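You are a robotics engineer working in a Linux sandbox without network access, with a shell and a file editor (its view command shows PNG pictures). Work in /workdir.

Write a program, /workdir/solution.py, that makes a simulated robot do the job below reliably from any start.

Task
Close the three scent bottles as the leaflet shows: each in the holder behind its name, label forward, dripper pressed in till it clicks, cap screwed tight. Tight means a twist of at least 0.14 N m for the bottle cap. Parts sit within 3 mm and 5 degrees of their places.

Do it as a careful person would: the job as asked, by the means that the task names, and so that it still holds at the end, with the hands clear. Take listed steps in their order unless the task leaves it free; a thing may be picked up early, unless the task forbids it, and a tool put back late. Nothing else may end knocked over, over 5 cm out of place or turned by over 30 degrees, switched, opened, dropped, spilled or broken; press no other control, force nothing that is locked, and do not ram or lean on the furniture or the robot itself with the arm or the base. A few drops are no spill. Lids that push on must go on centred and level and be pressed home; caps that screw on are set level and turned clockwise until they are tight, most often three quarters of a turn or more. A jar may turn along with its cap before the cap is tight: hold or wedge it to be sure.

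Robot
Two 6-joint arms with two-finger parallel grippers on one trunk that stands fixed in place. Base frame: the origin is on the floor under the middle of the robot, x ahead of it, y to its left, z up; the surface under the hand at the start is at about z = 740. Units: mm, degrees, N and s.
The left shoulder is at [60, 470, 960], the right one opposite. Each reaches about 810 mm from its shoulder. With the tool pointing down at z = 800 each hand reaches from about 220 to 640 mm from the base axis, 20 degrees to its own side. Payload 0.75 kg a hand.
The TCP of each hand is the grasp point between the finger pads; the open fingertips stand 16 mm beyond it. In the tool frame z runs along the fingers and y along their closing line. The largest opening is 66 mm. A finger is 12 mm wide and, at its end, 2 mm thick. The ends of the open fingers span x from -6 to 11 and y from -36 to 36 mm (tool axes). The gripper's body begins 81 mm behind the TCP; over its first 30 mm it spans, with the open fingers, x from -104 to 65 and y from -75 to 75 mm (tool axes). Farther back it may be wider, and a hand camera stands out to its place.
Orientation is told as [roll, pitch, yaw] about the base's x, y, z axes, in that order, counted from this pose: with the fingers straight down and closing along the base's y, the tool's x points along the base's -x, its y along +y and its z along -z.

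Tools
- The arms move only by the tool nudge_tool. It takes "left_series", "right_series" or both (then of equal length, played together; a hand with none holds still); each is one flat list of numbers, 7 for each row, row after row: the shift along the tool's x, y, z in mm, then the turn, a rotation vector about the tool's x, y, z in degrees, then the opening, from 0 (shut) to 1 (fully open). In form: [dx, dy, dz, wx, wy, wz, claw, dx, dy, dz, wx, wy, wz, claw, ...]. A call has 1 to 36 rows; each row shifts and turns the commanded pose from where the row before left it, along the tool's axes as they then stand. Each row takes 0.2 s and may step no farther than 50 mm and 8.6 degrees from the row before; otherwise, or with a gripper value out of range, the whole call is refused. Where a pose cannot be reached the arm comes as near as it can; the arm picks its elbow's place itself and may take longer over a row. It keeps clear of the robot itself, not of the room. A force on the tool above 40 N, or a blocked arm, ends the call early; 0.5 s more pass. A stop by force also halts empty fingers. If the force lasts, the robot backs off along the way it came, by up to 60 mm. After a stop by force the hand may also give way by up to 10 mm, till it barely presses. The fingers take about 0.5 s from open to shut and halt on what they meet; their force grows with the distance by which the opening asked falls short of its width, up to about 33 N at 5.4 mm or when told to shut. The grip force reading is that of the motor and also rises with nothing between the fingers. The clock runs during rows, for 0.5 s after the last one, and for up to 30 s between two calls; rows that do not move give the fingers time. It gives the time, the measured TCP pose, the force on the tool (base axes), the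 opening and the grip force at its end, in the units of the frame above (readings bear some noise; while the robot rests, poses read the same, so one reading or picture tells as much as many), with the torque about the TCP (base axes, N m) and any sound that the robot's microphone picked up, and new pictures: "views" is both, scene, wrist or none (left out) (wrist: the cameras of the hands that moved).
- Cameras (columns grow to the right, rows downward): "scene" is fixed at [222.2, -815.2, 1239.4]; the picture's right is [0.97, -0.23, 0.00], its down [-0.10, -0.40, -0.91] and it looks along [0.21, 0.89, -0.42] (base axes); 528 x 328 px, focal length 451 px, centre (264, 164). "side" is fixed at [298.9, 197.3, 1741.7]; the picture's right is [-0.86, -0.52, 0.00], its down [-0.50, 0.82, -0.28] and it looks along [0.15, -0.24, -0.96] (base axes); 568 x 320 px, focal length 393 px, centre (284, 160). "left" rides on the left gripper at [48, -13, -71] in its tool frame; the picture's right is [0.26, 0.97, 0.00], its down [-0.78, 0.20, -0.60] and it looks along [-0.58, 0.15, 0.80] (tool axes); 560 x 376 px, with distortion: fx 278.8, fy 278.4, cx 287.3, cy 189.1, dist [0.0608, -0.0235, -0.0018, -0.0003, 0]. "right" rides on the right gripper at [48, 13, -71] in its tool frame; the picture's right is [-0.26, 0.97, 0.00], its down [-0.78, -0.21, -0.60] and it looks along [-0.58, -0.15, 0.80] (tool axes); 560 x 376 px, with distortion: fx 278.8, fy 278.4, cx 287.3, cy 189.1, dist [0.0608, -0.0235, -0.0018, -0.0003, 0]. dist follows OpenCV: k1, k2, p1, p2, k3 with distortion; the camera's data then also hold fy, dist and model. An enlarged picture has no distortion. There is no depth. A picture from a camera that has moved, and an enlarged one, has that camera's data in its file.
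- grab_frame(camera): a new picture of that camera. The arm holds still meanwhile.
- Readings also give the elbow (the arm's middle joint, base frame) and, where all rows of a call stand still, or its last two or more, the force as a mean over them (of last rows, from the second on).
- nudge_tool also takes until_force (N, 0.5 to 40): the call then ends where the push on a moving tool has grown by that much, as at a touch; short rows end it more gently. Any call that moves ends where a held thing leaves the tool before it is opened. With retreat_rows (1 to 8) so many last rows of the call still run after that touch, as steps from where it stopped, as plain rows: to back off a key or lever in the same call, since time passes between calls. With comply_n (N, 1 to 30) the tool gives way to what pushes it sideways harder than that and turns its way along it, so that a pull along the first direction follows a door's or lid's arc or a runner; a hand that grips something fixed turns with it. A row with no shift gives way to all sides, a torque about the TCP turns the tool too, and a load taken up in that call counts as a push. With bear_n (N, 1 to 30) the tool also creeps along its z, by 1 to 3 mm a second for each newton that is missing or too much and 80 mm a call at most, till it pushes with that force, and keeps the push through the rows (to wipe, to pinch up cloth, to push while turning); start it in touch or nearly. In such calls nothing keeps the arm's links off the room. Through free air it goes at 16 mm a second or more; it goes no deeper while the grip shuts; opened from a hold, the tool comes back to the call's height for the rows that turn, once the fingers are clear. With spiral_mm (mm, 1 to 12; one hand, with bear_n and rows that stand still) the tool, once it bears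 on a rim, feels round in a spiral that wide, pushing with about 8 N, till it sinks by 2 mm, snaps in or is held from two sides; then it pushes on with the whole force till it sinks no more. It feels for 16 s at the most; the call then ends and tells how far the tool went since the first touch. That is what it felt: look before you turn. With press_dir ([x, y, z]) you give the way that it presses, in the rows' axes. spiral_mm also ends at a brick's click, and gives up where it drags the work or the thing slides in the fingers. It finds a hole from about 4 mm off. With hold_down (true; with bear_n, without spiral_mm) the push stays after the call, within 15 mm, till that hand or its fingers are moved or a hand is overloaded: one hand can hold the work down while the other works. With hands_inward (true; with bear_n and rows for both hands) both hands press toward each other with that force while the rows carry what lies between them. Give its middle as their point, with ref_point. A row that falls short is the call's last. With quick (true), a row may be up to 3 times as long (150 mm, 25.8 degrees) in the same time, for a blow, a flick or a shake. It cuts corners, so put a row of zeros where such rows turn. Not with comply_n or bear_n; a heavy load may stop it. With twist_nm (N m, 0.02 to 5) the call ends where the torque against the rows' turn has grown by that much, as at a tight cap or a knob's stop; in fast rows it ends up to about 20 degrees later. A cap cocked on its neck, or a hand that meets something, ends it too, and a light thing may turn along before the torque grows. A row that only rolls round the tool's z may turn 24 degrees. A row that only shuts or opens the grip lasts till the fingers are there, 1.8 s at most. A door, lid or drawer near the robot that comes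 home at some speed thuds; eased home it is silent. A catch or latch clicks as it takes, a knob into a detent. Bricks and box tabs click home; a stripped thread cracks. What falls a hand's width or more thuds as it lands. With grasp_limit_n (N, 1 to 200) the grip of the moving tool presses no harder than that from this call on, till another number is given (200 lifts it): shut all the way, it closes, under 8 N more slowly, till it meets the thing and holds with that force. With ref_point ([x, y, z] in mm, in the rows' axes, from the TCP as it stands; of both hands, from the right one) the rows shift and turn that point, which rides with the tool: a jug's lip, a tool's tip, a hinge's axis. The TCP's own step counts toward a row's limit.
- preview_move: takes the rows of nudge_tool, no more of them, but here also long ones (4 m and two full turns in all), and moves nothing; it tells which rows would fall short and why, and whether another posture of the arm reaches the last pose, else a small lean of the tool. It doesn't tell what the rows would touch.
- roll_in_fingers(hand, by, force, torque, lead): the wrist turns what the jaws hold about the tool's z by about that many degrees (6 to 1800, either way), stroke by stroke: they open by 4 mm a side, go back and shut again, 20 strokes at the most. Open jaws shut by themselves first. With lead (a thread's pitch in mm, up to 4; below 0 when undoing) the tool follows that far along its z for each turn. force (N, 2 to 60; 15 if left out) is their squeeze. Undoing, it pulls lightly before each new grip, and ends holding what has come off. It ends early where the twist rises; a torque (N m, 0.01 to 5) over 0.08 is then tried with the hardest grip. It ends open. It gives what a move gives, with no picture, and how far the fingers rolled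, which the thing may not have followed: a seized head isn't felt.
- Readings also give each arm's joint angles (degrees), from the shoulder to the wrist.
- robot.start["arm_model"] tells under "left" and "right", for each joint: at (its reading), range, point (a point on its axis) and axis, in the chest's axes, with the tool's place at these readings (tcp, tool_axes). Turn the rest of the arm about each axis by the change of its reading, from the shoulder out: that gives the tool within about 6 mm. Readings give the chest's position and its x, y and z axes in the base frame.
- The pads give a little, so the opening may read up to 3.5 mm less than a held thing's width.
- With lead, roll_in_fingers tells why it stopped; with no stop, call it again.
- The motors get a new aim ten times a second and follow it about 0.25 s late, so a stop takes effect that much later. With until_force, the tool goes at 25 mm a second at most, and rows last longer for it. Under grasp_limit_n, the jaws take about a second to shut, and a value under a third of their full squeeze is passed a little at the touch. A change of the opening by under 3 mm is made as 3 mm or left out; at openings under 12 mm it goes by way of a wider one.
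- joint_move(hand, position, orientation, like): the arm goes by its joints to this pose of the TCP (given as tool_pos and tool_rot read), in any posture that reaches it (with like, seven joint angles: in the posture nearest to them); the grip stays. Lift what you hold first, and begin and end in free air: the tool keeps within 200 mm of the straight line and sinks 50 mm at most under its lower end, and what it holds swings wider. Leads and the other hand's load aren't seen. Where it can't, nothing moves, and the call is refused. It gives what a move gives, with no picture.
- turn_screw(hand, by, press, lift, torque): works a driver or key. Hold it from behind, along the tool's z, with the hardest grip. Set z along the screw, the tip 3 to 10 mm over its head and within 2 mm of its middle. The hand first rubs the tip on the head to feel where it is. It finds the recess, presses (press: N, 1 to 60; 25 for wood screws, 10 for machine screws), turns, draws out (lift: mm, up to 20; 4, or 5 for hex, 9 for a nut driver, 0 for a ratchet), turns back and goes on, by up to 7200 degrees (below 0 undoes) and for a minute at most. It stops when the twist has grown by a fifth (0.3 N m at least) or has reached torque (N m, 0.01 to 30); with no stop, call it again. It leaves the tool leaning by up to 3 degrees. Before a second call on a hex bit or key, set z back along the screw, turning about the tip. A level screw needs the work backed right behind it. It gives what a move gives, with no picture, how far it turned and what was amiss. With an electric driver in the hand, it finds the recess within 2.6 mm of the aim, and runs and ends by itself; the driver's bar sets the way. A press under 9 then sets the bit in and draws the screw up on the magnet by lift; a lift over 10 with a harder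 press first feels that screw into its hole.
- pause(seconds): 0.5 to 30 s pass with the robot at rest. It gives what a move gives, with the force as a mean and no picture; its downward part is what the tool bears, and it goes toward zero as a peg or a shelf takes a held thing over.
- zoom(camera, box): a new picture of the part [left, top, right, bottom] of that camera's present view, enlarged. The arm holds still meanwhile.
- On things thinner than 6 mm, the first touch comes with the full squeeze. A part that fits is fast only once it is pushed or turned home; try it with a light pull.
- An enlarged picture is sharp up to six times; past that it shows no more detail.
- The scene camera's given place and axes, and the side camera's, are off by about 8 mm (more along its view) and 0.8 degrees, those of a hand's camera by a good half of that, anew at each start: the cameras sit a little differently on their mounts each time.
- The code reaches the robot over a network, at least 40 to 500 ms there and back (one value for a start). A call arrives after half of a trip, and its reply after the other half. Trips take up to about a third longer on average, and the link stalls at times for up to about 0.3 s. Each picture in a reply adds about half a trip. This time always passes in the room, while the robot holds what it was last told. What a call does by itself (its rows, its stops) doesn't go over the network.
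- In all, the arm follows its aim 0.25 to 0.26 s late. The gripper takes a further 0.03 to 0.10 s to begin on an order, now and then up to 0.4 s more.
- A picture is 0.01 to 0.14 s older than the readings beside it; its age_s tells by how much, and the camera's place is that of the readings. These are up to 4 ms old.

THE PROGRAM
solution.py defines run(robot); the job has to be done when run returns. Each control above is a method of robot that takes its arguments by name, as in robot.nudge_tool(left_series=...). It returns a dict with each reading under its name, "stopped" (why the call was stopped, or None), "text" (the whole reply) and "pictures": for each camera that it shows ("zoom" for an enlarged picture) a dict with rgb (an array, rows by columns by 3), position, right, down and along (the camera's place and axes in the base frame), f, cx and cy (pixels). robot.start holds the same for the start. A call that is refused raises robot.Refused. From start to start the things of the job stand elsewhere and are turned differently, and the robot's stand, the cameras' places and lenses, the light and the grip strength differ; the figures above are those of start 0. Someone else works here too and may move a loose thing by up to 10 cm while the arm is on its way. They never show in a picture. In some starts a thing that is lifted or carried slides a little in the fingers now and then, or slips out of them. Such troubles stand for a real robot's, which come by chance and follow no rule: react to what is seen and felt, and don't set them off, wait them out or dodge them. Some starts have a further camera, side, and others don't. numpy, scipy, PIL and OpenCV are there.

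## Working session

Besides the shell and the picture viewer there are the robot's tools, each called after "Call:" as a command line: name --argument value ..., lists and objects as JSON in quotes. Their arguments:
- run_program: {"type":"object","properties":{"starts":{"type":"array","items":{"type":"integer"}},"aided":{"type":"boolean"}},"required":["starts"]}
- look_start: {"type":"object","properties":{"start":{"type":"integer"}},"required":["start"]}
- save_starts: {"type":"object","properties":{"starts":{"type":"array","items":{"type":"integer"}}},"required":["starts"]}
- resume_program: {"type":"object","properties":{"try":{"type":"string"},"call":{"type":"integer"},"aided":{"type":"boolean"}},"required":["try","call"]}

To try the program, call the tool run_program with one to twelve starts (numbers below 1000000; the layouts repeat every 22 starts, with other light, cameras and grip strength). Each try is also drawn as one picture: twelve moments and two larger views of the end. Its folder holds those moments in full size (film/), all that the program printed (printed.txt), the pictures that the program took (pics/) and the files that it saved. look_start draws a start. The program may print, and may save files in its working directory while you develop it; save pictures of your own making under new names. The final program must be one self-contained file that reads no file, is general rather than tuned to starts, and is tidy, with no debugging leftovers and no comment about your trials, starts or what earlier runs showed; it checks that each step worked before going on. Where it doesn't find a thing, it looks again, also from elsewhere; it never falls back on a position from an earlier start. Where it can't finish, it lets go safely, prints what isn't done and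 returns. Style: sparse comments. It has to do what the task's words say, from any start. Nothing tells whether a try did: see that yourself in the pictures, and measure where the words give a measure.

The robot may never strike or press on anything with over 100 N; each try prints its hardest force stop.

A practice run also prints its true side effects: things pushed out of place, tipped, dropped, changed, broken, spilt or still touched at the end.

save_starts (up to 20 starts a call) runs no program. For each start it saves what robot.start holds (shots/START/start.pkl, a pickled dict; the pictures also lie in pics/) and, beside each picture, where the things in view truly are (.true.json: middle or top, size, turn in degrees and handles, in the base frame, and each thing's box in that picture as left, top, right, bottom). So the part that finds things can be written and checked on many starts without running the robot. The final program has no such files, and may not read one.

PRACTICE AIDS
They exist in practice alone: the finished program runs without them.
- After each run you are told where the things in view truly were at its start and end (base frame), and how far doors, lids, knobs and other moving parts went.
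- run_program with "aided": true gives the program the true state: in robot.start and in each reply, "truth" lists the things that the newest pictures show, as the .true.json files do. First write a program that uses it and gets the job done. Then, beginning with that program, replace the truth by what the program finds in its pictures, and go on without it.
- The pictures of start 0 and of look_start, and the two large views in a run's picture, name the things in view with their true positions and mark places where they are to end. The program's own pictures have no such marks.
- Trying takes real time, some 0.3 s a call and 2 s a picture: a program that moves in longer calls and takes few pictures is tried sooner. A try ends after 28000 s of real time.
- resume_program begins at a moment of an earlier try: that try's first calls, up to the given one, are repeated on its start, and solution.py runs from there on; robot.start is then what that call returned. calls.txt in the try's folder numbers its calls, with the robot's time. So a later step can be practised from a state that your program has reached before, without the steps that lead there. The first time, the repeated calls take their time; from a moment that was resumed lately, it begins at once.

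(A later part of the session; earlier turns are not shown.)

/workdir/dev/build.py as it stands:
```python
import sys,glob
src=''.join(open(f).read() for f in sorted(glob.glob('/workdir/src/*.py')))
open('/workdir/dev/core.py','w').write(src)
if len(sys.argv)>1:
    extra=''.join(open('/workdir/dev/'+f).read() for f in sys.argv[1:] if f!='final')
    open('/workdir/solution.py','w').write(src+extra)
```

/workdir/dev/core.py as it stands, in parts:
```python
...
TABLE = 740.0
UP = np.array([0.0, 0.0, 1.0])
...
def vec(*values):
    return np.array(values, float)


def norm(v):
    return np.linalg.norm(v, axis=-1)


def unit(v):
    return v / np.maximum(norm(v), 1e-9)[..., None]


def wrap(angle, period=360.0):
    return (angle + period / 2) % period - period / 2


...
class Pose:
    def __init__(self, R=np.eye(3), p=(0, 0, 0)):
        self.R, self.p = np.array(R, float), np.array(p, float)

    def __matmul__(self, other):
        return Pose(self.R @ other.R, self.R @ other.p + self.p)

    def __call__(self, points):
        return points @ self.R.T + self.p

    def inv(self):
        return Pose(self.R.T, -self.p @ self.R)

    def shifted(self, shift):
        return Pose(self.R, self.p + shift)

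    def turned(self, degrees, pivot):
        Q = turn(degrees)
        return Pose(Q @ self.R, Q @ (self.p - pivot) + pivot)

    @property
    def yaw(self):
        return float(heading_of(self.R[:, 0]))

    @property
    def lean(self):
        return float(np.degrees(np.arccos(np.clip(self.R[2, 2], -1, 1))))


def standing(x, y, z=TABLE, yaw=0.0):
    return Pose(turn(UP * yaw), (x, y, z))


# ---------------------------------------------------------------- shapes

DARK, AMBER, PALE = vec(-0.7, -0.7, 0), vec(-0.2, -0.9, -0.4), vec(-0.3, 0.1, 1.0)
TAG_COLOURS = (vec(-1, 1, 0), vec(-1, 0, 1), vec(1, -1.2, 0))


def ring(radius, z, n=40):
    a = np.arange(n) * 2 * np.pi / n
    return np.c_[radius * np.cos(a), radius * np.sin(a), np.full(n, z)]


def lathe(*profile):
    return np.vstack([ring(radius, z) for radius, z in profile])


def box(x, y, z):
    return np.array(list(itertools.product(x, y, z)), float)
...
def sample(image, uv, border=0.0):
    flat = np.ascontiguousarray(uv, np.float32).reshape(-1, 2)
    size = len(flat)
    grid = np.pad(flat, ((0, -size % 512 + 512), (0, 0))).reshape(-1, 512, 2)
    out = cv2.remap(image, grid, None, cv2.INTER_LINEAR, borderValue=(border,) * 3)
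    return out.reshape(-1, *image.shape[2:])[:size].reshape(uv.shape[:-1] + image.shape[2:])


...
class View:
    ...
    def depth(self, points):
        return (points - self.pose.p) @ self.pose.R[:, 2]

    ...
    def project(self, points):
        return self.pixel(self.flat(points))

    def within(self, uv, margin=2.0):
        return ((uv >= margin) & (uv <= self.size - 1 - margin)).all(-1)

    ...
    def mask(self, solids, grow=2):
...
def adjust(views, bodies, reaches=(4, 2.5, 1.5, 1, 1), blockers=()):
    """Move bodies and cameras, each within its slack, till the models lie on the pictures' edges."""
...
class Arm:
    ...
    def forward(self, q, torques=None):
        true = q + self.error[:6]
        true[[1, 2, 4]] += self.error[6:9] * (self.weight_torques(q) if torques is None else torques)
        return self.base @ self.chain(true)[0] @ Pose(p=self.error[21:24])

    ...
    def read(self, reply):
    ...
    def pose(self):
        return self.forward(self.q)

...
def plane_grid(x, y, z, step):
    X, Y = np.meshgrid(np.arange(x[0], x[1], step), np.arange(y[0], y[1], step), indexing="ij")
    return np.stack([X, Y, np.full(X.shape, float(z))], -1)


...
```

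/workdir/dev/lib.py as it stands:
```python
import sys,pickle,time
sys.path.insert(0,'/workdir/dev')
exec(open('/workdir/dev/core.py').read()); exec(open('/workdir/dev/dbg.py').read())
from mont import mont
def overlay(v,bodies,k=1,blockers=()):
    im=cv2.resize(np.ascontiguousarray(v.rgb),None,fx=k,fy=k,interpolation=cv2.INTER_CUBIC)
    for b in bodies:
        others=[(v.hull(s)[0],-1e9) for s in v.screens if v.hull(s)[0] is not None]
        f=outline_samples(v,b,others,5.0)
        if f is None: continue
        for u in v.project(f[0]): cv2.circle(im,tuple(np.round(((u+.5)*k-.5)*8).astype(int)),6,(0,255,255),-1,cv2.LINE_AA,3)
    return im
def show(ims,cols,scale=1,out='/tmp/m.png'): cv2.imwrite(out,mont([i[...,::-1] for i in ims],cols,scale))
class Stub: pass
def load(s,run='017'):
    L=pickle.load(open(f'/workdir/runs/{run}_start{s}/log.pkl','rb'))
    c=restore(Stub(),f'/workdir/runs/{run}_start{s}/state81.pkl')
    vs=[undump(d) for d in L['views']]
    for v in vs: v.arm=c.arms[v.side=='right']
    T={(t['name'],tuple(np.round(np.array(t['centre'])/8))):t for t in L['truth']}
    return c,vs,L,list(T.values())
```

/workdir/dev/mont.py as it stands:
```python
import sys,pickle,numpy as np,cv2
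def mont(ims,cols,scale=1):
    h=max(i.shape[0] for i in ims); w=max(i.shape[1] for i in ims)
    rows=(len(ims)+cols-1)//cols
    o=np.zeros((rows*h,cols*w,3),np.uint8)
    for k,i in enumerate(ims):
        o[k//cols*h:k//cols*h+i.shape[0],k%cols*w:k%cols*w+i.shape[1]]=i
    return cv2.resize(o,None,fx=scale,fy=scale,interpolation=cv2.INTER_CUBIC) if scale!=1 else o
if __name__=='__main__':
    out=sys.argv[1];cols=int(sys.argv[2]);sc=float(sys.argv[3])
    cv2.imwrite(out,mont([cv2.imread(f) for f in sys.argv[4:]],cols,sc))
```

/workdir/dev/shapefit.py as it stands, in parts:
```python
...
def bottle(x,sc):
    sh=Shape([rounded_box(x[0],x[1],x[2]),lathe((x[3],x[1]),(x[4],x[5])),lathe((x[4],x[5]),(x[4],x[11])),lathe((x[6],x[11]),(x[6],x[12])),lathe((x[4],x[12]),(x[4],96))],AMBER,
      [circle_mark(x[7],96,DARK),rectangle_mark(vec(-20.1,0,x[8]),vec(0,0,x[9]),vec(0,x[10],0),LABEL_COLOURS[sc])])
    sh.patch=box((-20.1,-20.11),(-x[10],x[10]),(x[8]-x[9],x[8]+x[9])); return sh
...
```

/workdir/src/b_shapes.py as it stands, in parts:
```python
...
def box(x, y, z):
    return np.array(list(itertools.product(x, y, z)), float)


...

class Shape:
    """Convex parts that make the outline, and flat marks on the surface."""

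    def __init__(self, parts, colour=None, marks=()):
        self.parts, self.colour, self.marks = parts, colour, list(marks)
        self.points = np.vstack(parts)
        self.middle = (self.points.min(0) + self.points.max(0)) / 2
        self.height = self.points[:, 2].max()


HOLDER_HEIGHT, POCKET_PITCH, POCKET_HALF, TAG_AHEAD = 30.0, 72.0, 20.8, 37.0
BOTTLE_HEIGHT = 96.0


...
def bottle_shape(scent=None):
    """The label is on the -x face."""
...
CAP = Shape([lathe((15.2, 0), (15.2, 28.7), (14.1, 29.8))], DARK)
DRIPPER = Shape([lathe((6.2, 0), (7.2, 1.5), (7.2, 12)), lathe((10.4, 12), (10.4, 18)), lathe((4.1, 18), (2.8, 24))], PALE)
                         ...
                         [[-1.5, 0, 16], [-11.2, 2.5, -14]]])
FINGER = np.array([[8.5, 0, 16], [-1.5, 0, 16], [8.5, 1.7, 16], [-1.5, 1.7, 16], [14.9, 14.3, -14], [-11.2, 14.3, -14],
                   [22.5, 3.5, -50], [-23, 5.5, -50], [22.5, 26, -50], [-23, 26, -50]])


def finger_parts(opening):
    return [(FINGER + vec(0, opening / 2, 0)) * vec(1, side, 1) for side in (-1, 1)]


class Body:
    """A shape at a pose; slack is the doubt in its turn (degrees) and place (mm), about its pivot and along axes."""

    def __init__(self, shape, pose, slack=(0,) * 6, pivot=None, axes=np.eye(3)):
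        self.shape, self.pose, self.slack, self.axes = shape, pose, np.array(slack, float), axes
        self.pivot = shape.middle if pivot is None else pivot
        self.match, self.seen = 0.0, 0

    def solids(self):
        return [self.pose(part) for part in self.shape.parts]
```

View /tmp/m.png

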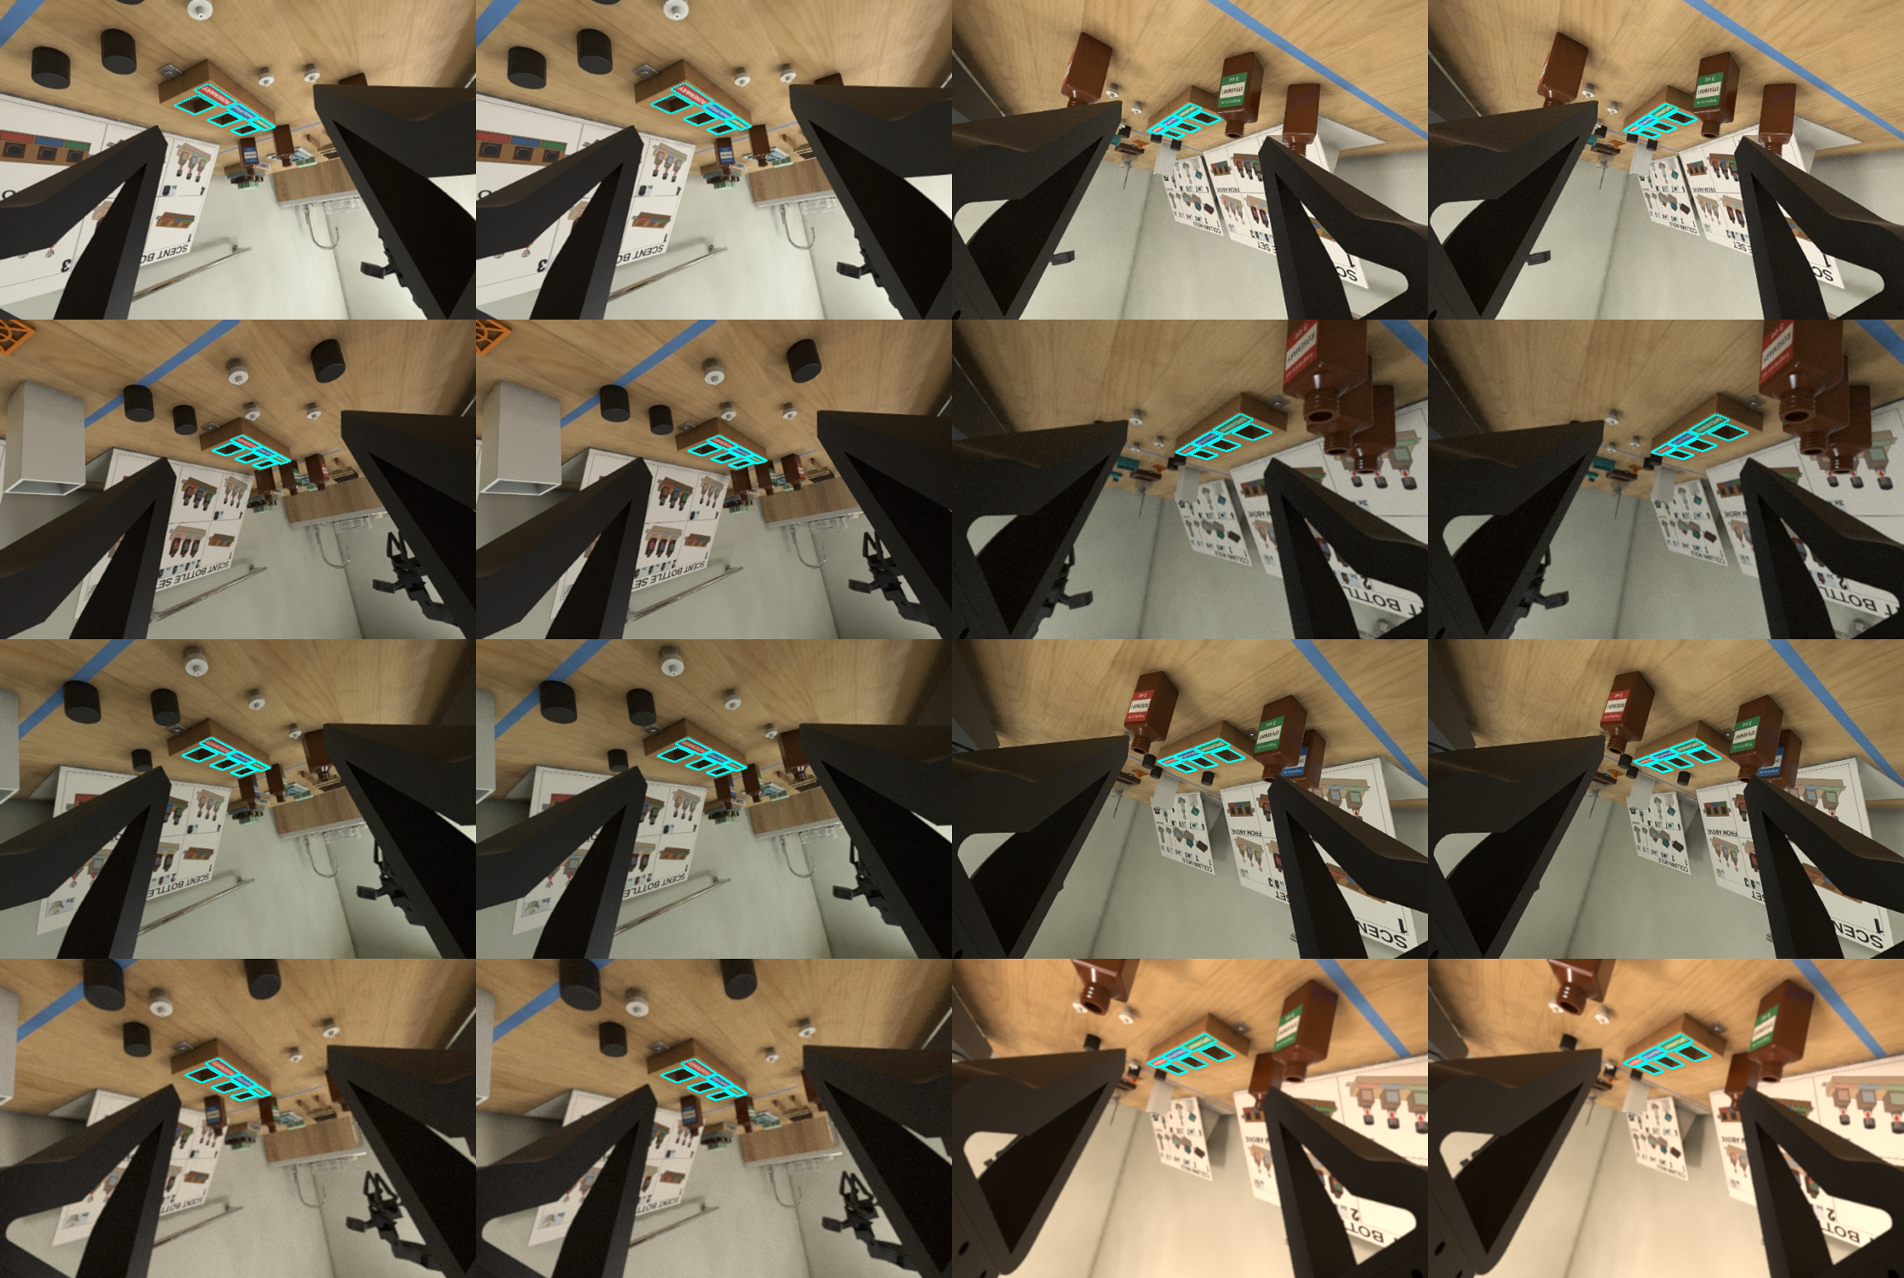

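```bash
cd /workdir && cat > dev/col0.py <<'EOF'
exec(open('/workdir/dev/lib.py').read())
def tones(v,c):
    G=plane_grid((280,660),(c.holder.pose.p[1]-300,c.holder.pose.p[1]+300),TABLE,6).reshape(-1,3)
    uv=v.project(G);free=~v.mask(v.screens)
    ok=v.within(uv)&(v.depth(G)>10)&(sample(free.astype(np.float32),uv)>.9)
    L=np.log(v.image+8)
    return L-np.median(sample(L,uv[ok]),0),free
ims=[]
for s,k in ((22,2),(22,21),(31,17),(33,9),(27,22),(24,20)):
    c,vs,L,T=load(s);v=vs[k];t,free=tones(v,c)
    f=[t.mean(-1)*.35,(t[...,2]-t[...,0])*.45,(t[...,1]-t[...,0])*.9]
    ims+=[v.rgb]+[cv2.applyColorMap(np.clip(128+x*255*free,0,255).astype(np.uint8),cv2.COLORMAP_TURBO)[...,::-1] for x in f]
show(ims,4,.8)
EOF
python3 dev/col0.py
```

```text
(no output)
```

View /tmp/m.png

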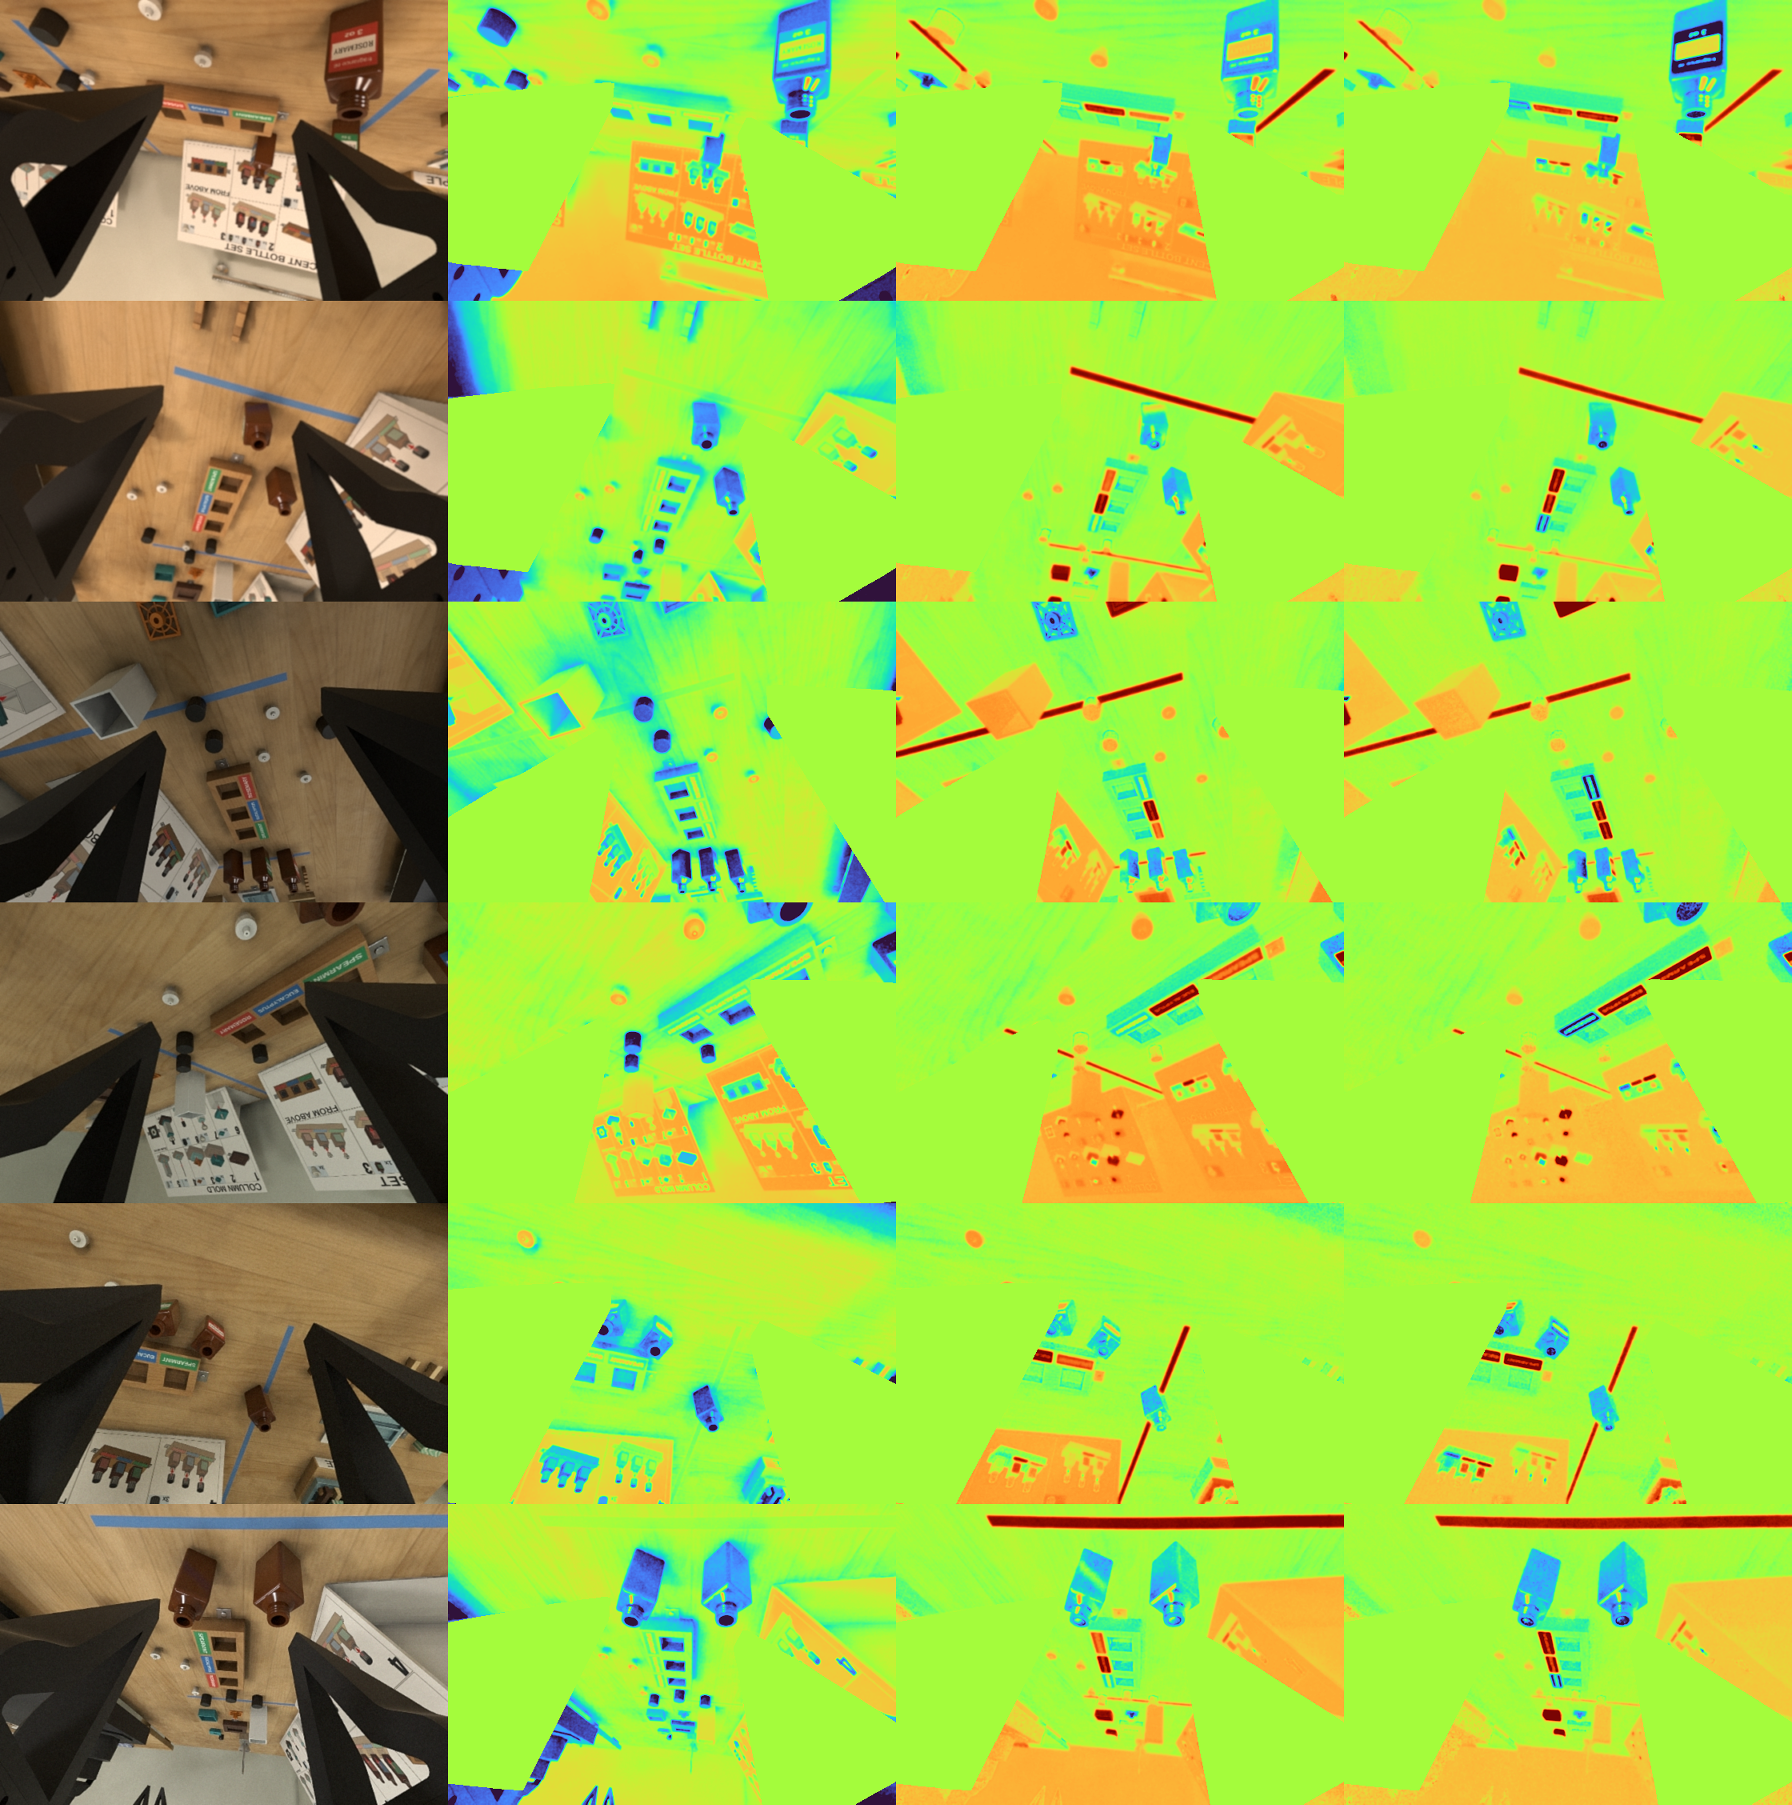

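```bash
cd /workdir && python3 - <<'EOF'
s=open('src/b_shapes.py').read()
a=s.index('class Shape:');b=s.index('HOLDER_HEIGHT, POCKET_PITCH')
s=s[:a]+'''class Shape:
    """Convex parts that make the outline, and flat marks on the surface."""

    def __init__(self, parts, colour=None, marks=()):
        self.parts, self.colour, self.marks = parts, colour, list(marks)
        self.points = np.vstack(parts)
        self.middle = (self.points.min(0) + self.points.max(0)) / 2
        self.height = self.points[:, 2].max()


'''+s[b:]
s=s.replace('''BOTTLE_HEIGHT = 96.0
''','''POCKET_FLOOR, BOTTLE_HEIGHT, PLUG_LENGTH, CAP_LOOSE, CAP_TIGHT = 8.0, 96.0, 12.0, 88.8, 81.3
''')
a=s.index('FINGER = np.array');b=s.index('class Body:')
s=s[:a]+'''FINGER = np.array([[8.5, 0, 16], [-1.5, 0, 16], [8.5, 1.7, 16], [-1.5, 1.7, 16], [14.9, 14.3, -14], [-11.2, 14.3, -14],
                   [22.5, 3.5, -50], [-23, 5.5, -50], [22.5, 26, -50], [-23, 26, -50]])
FINGER_ROOT = box(np.linspace(-25, 25, 6), (4, 26), (-50, -58, -66, -74, -81))


def finger_parts(opening):
    return [(part + vec(0, opening / 2, 0)) * vec(1, side, 1) for side in (-1, 1) for part in (FINGER, FINGER_ROOT)]


def block(x, y, z, step=14.0):
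    """Points on the surface of a box."""
    points = box(*[np.linspace(a, b, int(abs(b - a) / step) + 2) for a, b in (x, y, z)])
    return points[((points == points.min(0)) | (points == points.max(0))).any(1)]


HAND_BODY = np.vstack([block((-18, 18), (-76, 76), (-104, -80)), block((24, 66), (-26, 26), (-100, -70)),
                       block((-105, -30), (-28, 28), (-126, -92), 20), block((-36, 36), (-36, 36), (-235, -125), 30)])


def finger_points(opening):
    edges = [(0, 4), (2, 4), (1, 5), (3, 5), (4, 8), (5, 9), (0, 6), (1, 7), (0, 1), (8, 9)]
    points = np.vstack([np.linspace(FINGER[a], FINGER[b], 5) for a, b in edges] + [FINGER_ROOT[::3]])
    return np.vstack([(points + vec(0, opening / 2, 0)) * vec(1, side, 1) for side in (-1, 1)])


'''+s[b:]
s=s.rstrip('\n')+'''

    @property
    def centre(self):
        return self.pose(self.shape.middle)

    def loosen(self, slack, pivot=None, axes=np.eye(3)):
        self.slack, self.axes = np.array(slack, float), axes
        self.pivot = self.shape.middle if pivot is None else pivot

    def surroundings(self, margin):
        return self.pose(box(*zip(self.shape.points.min(0) - margin, self.shape.points.max(0) + margin)))


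SHAPES = {"bottle": bottle_shape(), "dripper": DRIPPER, "cap": CAP}


class Part(Body):
    """A bottle, dripper or cap; slot is the pocket it has gone to."""

    def __init__(self, kind, pose):
        super().__init__(SHAPES[kind], pose)
        self.kind, self.slot, self.scent = kind, None, None

    @property
    def upright(self):
        return self.pose.lean < 12

'''
open('src/b_shapes.py','w').write(s)
EOF
cat > src/e_find.py <<'EOF'

# ---------------------------------------------------------------- finding the parts

LABEL_TONES = np.array([[0.5, 0.9], [1.4, 0.85], [-0.55, -0.7]])


def ramp(x, zero, one):
    return np.clip((x - zero) / (one - zero), 0, 1)


class Sighting:
    """A wide view, with its colours taken relative to the table's."""

    def __init__(self, view, holder):
        self.view = view
        self.clear = (~view.mask(view.screens, 3)).astype(np.float32)
        y = holder.pose.p[1]
        table = plane_grid((260, 660), (y - 300, y + 300), TABLE, 6)
        logs = np.log(view.image + 8)
        samples, shown = self.pick(logs, table)
        tone = logs - np.median(samples[shown] if shown.any() else logs.reshape(-1, 3), 0)
        light, cool, green = tone.mean(-1), tone[..., 2] - tone[..., 0], tone[..., 1] - tone[..., 0]
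        self.tones = np.dstack([light, cool, green])
        wood = ramp(np.abs(cool), 0.26, 0.16) * ramp(np.abs(green), 0.14, 0.09) * ramp(light, -1.0, -0.8)
        self.classes = {
            "bottle": ramp(light, -0.25, -0.5) * ramp(green, -0.08, -0.2),
            "cap": ramp(light, -0.45, -0.75) * ramp(cool, -0.15, 0.05) * ramp(green, 0.7, 0.5),
            "dripper": ramp(light, -0.6, -0.35) * ramp(cool, 0.15, 0.3) * ramp(cool, 1.1, 0.85),
            "table": np.maximum(wood, ramp(cool, 0.95, 1.15) * ramp(light, -0.5, -0.3))}

    def pick(self, image, points, clear=None):
        """The picture's values at some points, and which of them it shows."""
        uv = self.view.project(points)
        shown = (sample(self.clear if clear is None else clear, uv) > 0.9) & (self.view.depth(points) > 20)
        return sample(image, uv), shown


def agreement(sightings, kind, points):
    """The share of the pictures that show a kind's colour at the points."""
    votes, count = 0.0, 0.3
    for sighting in sightings:
        values, shown = sighting.pick(sighting.classes[kind], points)
        weight = shown * np.minimum(1, (380 / norm(points - sighting.view.pose.p)) ** 2)
        votes, count = votes + values * weight, count + weight
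    return votes / count


def hot_spots(sightings, kind, heights, radius, x, y):
    """Places where the pictures agree on a patch of a kind's colour, the clearest first."""
    step = 3.0
    maps = [agreement(sightings, kind, plane_grid(x, y, TABLE + height, step)) for height in heights]
    share = np.prod(maps, 0) ** (1 / len(maps))
    score = ndimage.gaussian_filter(share, 0.3 * radius / step) - 0.8 * ndimage.gaussian_filter(share, 2 * radius / step)
    peaks = np.argwhere((score == ndimage.maximum_filter(score, int(2.4 * radius / step))) & (score > 0.2))
    return [vec(x[0], y[0]) + step * peak for peak in sorted(peaks, key=lambda peak: -score[tuple(peak)])]


def fit_part(part, sightings, slack, blockers=(), count=6, reaches=(5, 3, 2)):
    """Fit a part to the nearest pictures that show it."""
    views = [s.view for s in sightings if s.pick(s.clear, part.centre[None])[1][0]]
    views = sorted(views, key=lambda view: norm(view.pose.p - part.centre))[:count]
    poses = [view.pose for view in views]
    for view in views:
        view.slack = vec(0, 0, 0, 1, 1, 1)
    part.loosen(slack)
    adjust(views, [part], reaches, blockers)
    for view, pose in zip(views, poses):
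        view.pose, view.slack = pose, np.zeros(6)


def read_label(bottle, sightings, blockers):
    """Turn the bottle's pose by quarters so that its label, or else its least seen face, is the -x one."""
    white = box((-20,), (-9, -3, 3, 9), (43.5, 47.7, 52))
    coloured = box((-20,), (-12, -10, 10, 12), (31, 35, 61, 65))
    seen, whiteness, tones = np.zeros(4), np.zeros(4), np.zeros((4, 2))
    for sighting in sightings:
        view = sighting.view
        nearer = [s for b in blockers if view.depth(b.centre) < view.depth(bottle.centre) for s in b.solids()]
        clear = sighting.clear * ~view.mask(nearer, 1)
        for face in range(4):
            pose = bottle.pose @ standing(0, 0, 0, 90 * face)
            ray = view.pose.p - pose(white.mean(0))
            facing = unit(ray) @ -pose.R[:, 0]
            (middle, a), (bands, b) = (sighting.pick(sighting.tones, pose(p), clear) for p in (white, coloured))
            if facing > 0.2 and min(a.mean(), b.mean()) > 0.4:
                weight = a.mean() * min(1.0, facing * view.focal[0] / norm(ray))
                seen[face] += weight
                whiteness[face] += weight * (ramp(middle[a, 0], -0.8, -0.4) * ramp(middle[a, 1], -0.1, 0.2)).mean()
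                tones[face] += weight * np.median(bands[b, 1:], 0)
    misses = norm(tones[:, None] / np.maximum(seen, 1e-6)[:, None, None] - LABEL_TONES)
    labelled = whiteness / (seen + 0.05) * ramp(misses.min(1), 0.9, 0.6)
    face = labelled.argmax() if labelled.max() > 0.45 else (seen - whiteness).argmin()
    bottle.pose = bottle.pose @ standing(0, 0, 0, 90 * face)
    bottle.scent = int(misses[face].argmin()) if labelled.max() > 0.45 else None
    bottle.shape = bottle_shape(bottle.scent)
    bottle.debug = (seen, labelled, tones[face] / max(seen[face], 1e-6))


def find_standing(kind, sightings, x, y, blockers):
    heights, radius = {"bottle": ((15, 50, 85), 17), "cap": ((8, 22), 14), "dripper": ((15,), 9)}[kind]
    found = []
    for spot in hot_spots(sightings, kind, heights, radius, x, y)[:8]:
        tried = [Part(kind, standing(*spot, TABLE, yaw)) for yaw in ((0, 30, 60) if kind == "bottle" else (0,))]
        for part in tried:
            fit_part(part, sightings, (0, 0, 15 * (kind == "bottle"), 5, 5, 1.5), blockers + found)
        part = max(tried, key=lambda part: part.match)
        part.share = agreement(sightings, kind, part.pose(np.outer(heights, UP))).mean()
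        found.append(part)
    return found


class Relief:
    """Heights of everything that stands about, on a grid."""
    STEP, X, Y = 4.0, (100, 900), (-800, 800)

    def __init__(self):
        self.grid = plane_grid(self.X, self.Y, TABLE, self.STEP)
        self.heights = np.where(self.grid[..., 0] < BASE_FRONT, BASE_TOP, TABLE)

    def cells(self, points):
        index = np.round((points[..., :2] - vec(self.X[0], self.Y[0])) / self.STEP).astype(int)
        return np.clip(index, 0, np.array(self.heights.shape) - 1)

    def carve(self, sightings, known):
        """Raise the ground wherever no picture shows the table through it, known things aside."""
        levels = np.arange(8, 260, 12.0)
        coarse = self.grid[::2, ::2]
        points = coarse[:, :, None] + levels[:, None] * UP
        table, count = 0.0, 0.0
        for sighting in sightings:
            clear = sighting.clear * ~sighting.view.mask([solid for body in known for solid in body.solids()], 3)
            values, shown = sighting.pick(sighting.classes["table"], points, clear)
            shown &= norm(points - sighting.view.pose.p) < 650
            table, count = table + values * shown, count + shown
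        filled = np.cumprod(table < 0.2 * count + 0.01, -1).sum(-1) * (count[..., 0] > 0)
        heights = np.kron(np.where(filled > 0, TABLE + 12.0 * filled + 6, TABLE), np.ones((2, 2)))
        self.heights = np.maximum(self.heights, heights)


BASE_FRONT, BASE_TOP = 205.0, 840.0
EOF
python3 dev/build.py; cat > dev/det0.py <<'EOF'
exec(open('/workdir/dev/lib.py').read())
names={'bottle':'scent bottle','cap':'bottle cap','dripper':'dripper'}
ims=[]
sl=slice(16,24) if len(sys.argv)>1 else slice(0,24)
for s in range(22,34):
    c,vs,L,T=load(s);t0=time.time()
    for v in vs: v.screens=[v.arm.forward(v.q)(p) for p in finger_parts(v.opening)]
    S=[Sighting(v,c.holder) for v in vs[sl]];y=c.holder.pose.p[1];good=[];line=''
    for kind in names:
        tr=[t for t in T if t['name'].endswith(names[kind])]
        F=find_standing(kind,S,(230,720),(y-400,y+400),[c.holder]+good)
        line+=' '+kind[0].upper()
        for p in F:
            t=min(tr,key=lambda t:norm(np.array(t['centre'][:2])-p.pose.p[:2]));d=norm(np.array(t['centre'][:2])-p.pose.p[:2])
            ok=d<(35 if s==24 else 12)
            if ok: good.append(p)
            line+=f" {p.match:.2f}/{p.share:.2f}"+(f"({d:.0f})" if ok else f"!{p.pose.p[0]:.0f},{p.pose.p[1]-y:.0f}")
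    lab=''
    for b in [p for p in good if p.kind=='bottle']:
        read_label(b,S,[p for p in good if p is not b])
        t=min([t for t in T if t['name'].endswith('scent bottle')],key=lambda t:norm(np.array(t['centre'][:2])-b.pose.p[:2]))
        lab+=f" {t['name'][0]}:{'ser?'[3 if b.scent is None else b.scent]} {wrap(b.pose.yaw-t['yaw']-90):.0f} seen {b.debug[0][b.debug[1].argmax()]:.1f} {np.sort(b.debug[1])[2:]} {b.debug[2]}"
    t1=time.time();r=Relief();r.carve(S,[c.holder]+good)
    print(s,line,'\n   ',lab,f'{t1-t0:.1f}s {time.time()-t1:.1f}s')
    ims.append(cv2.applyColorMap(np.clip((r.heights-740)*1.5,0,255).astype(np.uint8),cv2.COLORMAP_TURBO)[::-1,::-1,::-1])
show(ims,3,1.3)
EOF
python3 dev/det0.py
```

```text
22  B 0.83/0.83(3) 0.32/0.79(9) 0.70/0.60(4) 0.25/0.36!529,-363 C 0.99/0.94(4) 0.97/0.91(4) 0.98/0.92(4) D 0.88/0.98(4) 0.85/0.97(4) 0.79/0.97(4) 0.34/0.82!720,304 0.08/0.77!717,84 0.31/0.94!603,-318 0.22/0.95!601,-281 0.31/0.82!509,72 
     r:r 1 seen 3.1 [0.   0.98] [-0.58 -0.64] e:s 48 seen 1.2 [0.12 0.77] [0.65 0.26] s:s 0 seen 4.2 [0.01 0.99] [0.5  0.56] 2.8s 1.4s
23  B 0.94/0.87(3) 0.73/0.61(5) 0.68/0.68(6) C 0.93/0.94(3) 0.98/0.90(3) 1.00/0.84(3) D 0.82/0.95(2) 0.82/0.97(2) 0.93/0.81(2) 0.35/0.94!602,-318 0.22/0.96!601,-282 0.38/0.79!512,72 0.14/0.97!685,74 0.33/0.94!633,-282 
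     r:r 0 seen 3.4 [0.   0.98] [-0.58 -0.64] e:e 0 seen 5.7 [0.05 0.99] [1.13 0.52] s:s -1 seen 7.5 [0.   0.99] [0.53 0.62] 2.5s 1.1s
24  B 0.89/0.97(21) 0.79/0.71(25) 0.39/0.54(28) 0.20/0.38!543,-360 C 0.99/0.94(30) 0.89/0.96(32) 0.94/0.90(29) D 0.77/0.98(24) 0.87/0.98(27) 0.77/0.97(28) 0.06/0.90!718,-141 0.26/0.92!622,-315 0.33/0.81!520,65 0.29/0.94!618,-280 0.27/0.94!655,-280 
     r:r 2 seen 1.3 [0.02 0.96] [-0.56 -0.69] s:s 1 seen 3.4 [0.07 0.99] [0.58 0.66] e:? 159 seen 5.1 [0.14 0.21] [0. 0.] 2.6s 1.1s
25  B 0.88/0.82(3) 0.41/0.76(6) 0.75/0.74(4) C 0.99/0.96(4) 1.00/0.95(3) 1.00/0.95(3) D 0.85/0.98(3) 0.88/0.96(2) 0.83/0.98(2) 0.23/0.96!721,176 0.11/0.97!721,65 0.08/0.69!716,32 0.10/0.91!724,108 0.11/0.90!725,131 
     r:r -0 seen 3.0 [0.03 0.98] [-0.52 -0.62] e:s 12 seen 4.4 [0.08 0.82] [0.92 0.4 ] s:s 0 seen 5.3 [0.   0.99] [0.55 0.63] 2.4s 1.1s
26  B 0.87/0.89(7) 0.86/0.82(7) 0.64/0.61(9) 0.24/0.33!537,-358 C 1.00/0.95(11) 0.98/0.95(10) 0.87/0.90(11) D 0.89/0.98(8) 0.78/0.98(9) 0.79/0.95(9) 0.26/0.97!706,-163 0.29/0.94!612,-318 0.19/0.96!610,-282 0.22/0.92!716,245 0.34/0.81!516,73 
     r:r 1 seen 1.5 [0.   0.89] [-0.52 -0.55] s:s 0 seen 1.3 [0.01 0.96] [0.45 0.54] e:e -0 seen 6.9 [0.07 0.99] [1.11 0.49] 2.6s 1.1s
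27  B 0.81/0.79(1) 0.88/0.77(0) 0.84/0.83(2) 0.35/0.33!528,-362 C 1.00/0.94(1) 1.00/0.91(1) 0.99/0.90(1) D 0.85/0.96(0) 0.88/0.95(0) 0.88/0.87(1) 0.13/0.75!717,-191 0.10/0.96!719,-154 0.31/0.95!602,-317 0.21/0.96!703,197 0.21/0.96!602,-281 
     e:e -1 seen 0.5 [0.04 0.9 ] [0.96 0.45] r:r 1 seen 2.9 [0.   0.98] [-0.51 -0.61] s:s 1 seen 5.5 [0.   0.99] [0.55 0.62] 2.8s 1.1s
28  B 0.86/0.86(2) 0.71/0.68(4) 0.28/0.71!532,187 0.29/0.40!532,-361 C 1.00/0.97(5) 1.00/0.93(5) 0.99/0.94(5) D 0.91/0.99(3) 0.80/0.96(2) 0.82/0.94(1) 0.28/0.96!706,-174 0.28/0.93!606,-318 0.21/0.96!604,-281 0.56/0.78!509,76 0.30/0.95!639,-281 
     r:r 0 seen 5.2 [0.   0.98] [-0.49 -0.59] e:e 2 seen 4.8 [0.25 0.86] [0.93 0.41] 2.4s 1.0s
29  B 0.87/0.87(4) 0.70/0.80(4) 0.68/0.76(5) 0.33/0.28!529,-365 C 1.00/0.97(4) 0.98/0.95(4) 0.98/0.89(4) D 0.82/0.98(3) 0.88/0.99(3) 0.74/0.98(3) 0.34/0.94!603,-318 0.18/0.96!707,-226 0.24/0.95!600,-285 0.27/0.94!635,-282 0.41/0.77!513,67 
     e:? 0 seen 1.3 [0.01 0.05] [0. 0.] r:r -0 seen 4.6 [0.09 0.99] [-0.54 -0.61] s:s 0 seen 3.0 [0.02 0.98] [0.57 0.59] 2.5s 1.0s
30  B 0.92/0.91(1) 0.37/0.74(7) 0.31/0.73(8) 0.29/0.40!527,-360 C 0.97/0.96(0) 0.99/0.97(1) 1.00/0.94(1) D 0.83/0.98(1) 0.61/0.98(1) 0.78/0.97(0) 0.30/0.94!602,-318 0.23/0.96!694,-197 0.45/0.82!509,76 0.19/0.95!601,-282 0.25/0.95!634,-282 
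     r:r 0 seen 2.3 [0.05 0.97] [-0.48 -0.58] e:s 23 seen 1.2 [0.03 0.83] [0.85 0.37] s:? 139 seen 6.0 [0.04 0.14] [0. 0.] 2.5s 1.1s
31  B 0.69/0.80(8) 0.71/0.79(8) 0.52/0.71(10) 0.26/0.37!536,-362 C 0.98/0.97(11) 0.97/0.92(10) 0.99/0.84(9) 0.20/0.38!461,254 D 0.78/0.98(8) 0.80/0.98(9) 0.72/0.98(9) 0.30/0.97!705,-177 0.31/0.96!610,-317 0.22/0.96!609,-282 0.41/0.82!517,76 0.20/0.96!645,-282 
     r:r 1 seen 2.0 [0.   0.97] [-0.47 -0.55] e:s -1 seen 0.3 [0.11 0.75] [0.77 0.33] s:s -4 seen 2.8 [0.   0.98] [0.5  0.51] 2.7s 1.1s
32  B 0.82/0.86(5) 0.92/0.82(5) 0.50/0.65(4) 0.27/0.44!531,-357 C 0.99/0.96(5) 1.00/0.96(5) 1.00/0.92(4) D 0.77/0.98(5) 0.87/0.95(5) 0.81/0.91(5) 0.23/0.97!684,-162 0.26/0.96!721,244 0.35/0.95!605,-318 0.16/0.95!633,-275 0.22/0.96!604,-284 
     r:r -0 seen 2.5 [0.02 0.98] [-0.61 -0.69] s:s 1 seen 3.4 [0.   0.99] [0.56 0.62] e:e 4 seen 3.8 [0.02 0.85] [0.93 0.41] 2.6s 1.1s
33  B 0.88/0.89(3) 0.85/0.68(5) 0.58/0.64(4) 0.25/0.41!523,-356 C 0.98/0.95(7) 0.99/0.95(7) 0.99/0.92(6) D 0.81/0.98(5) 0.85/0.91(3) 0.82/0.97(5) 0.07/0.97!721,-105 0.35/0.93!598,-319 0.23/0.95!595,-285 0.38/0.94!629,-282 0.07/0.64!716,-143 
     r:r -1 seen 2.6 [0.01 0.98] [-0.57 -0.67] s:s 0 seen 3.5 [0.   0.99] [0.59 0.67] e:e -1 seen 4.0 [0.05 0.99] [1.01 0.45] 2.7s 1.1s
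```

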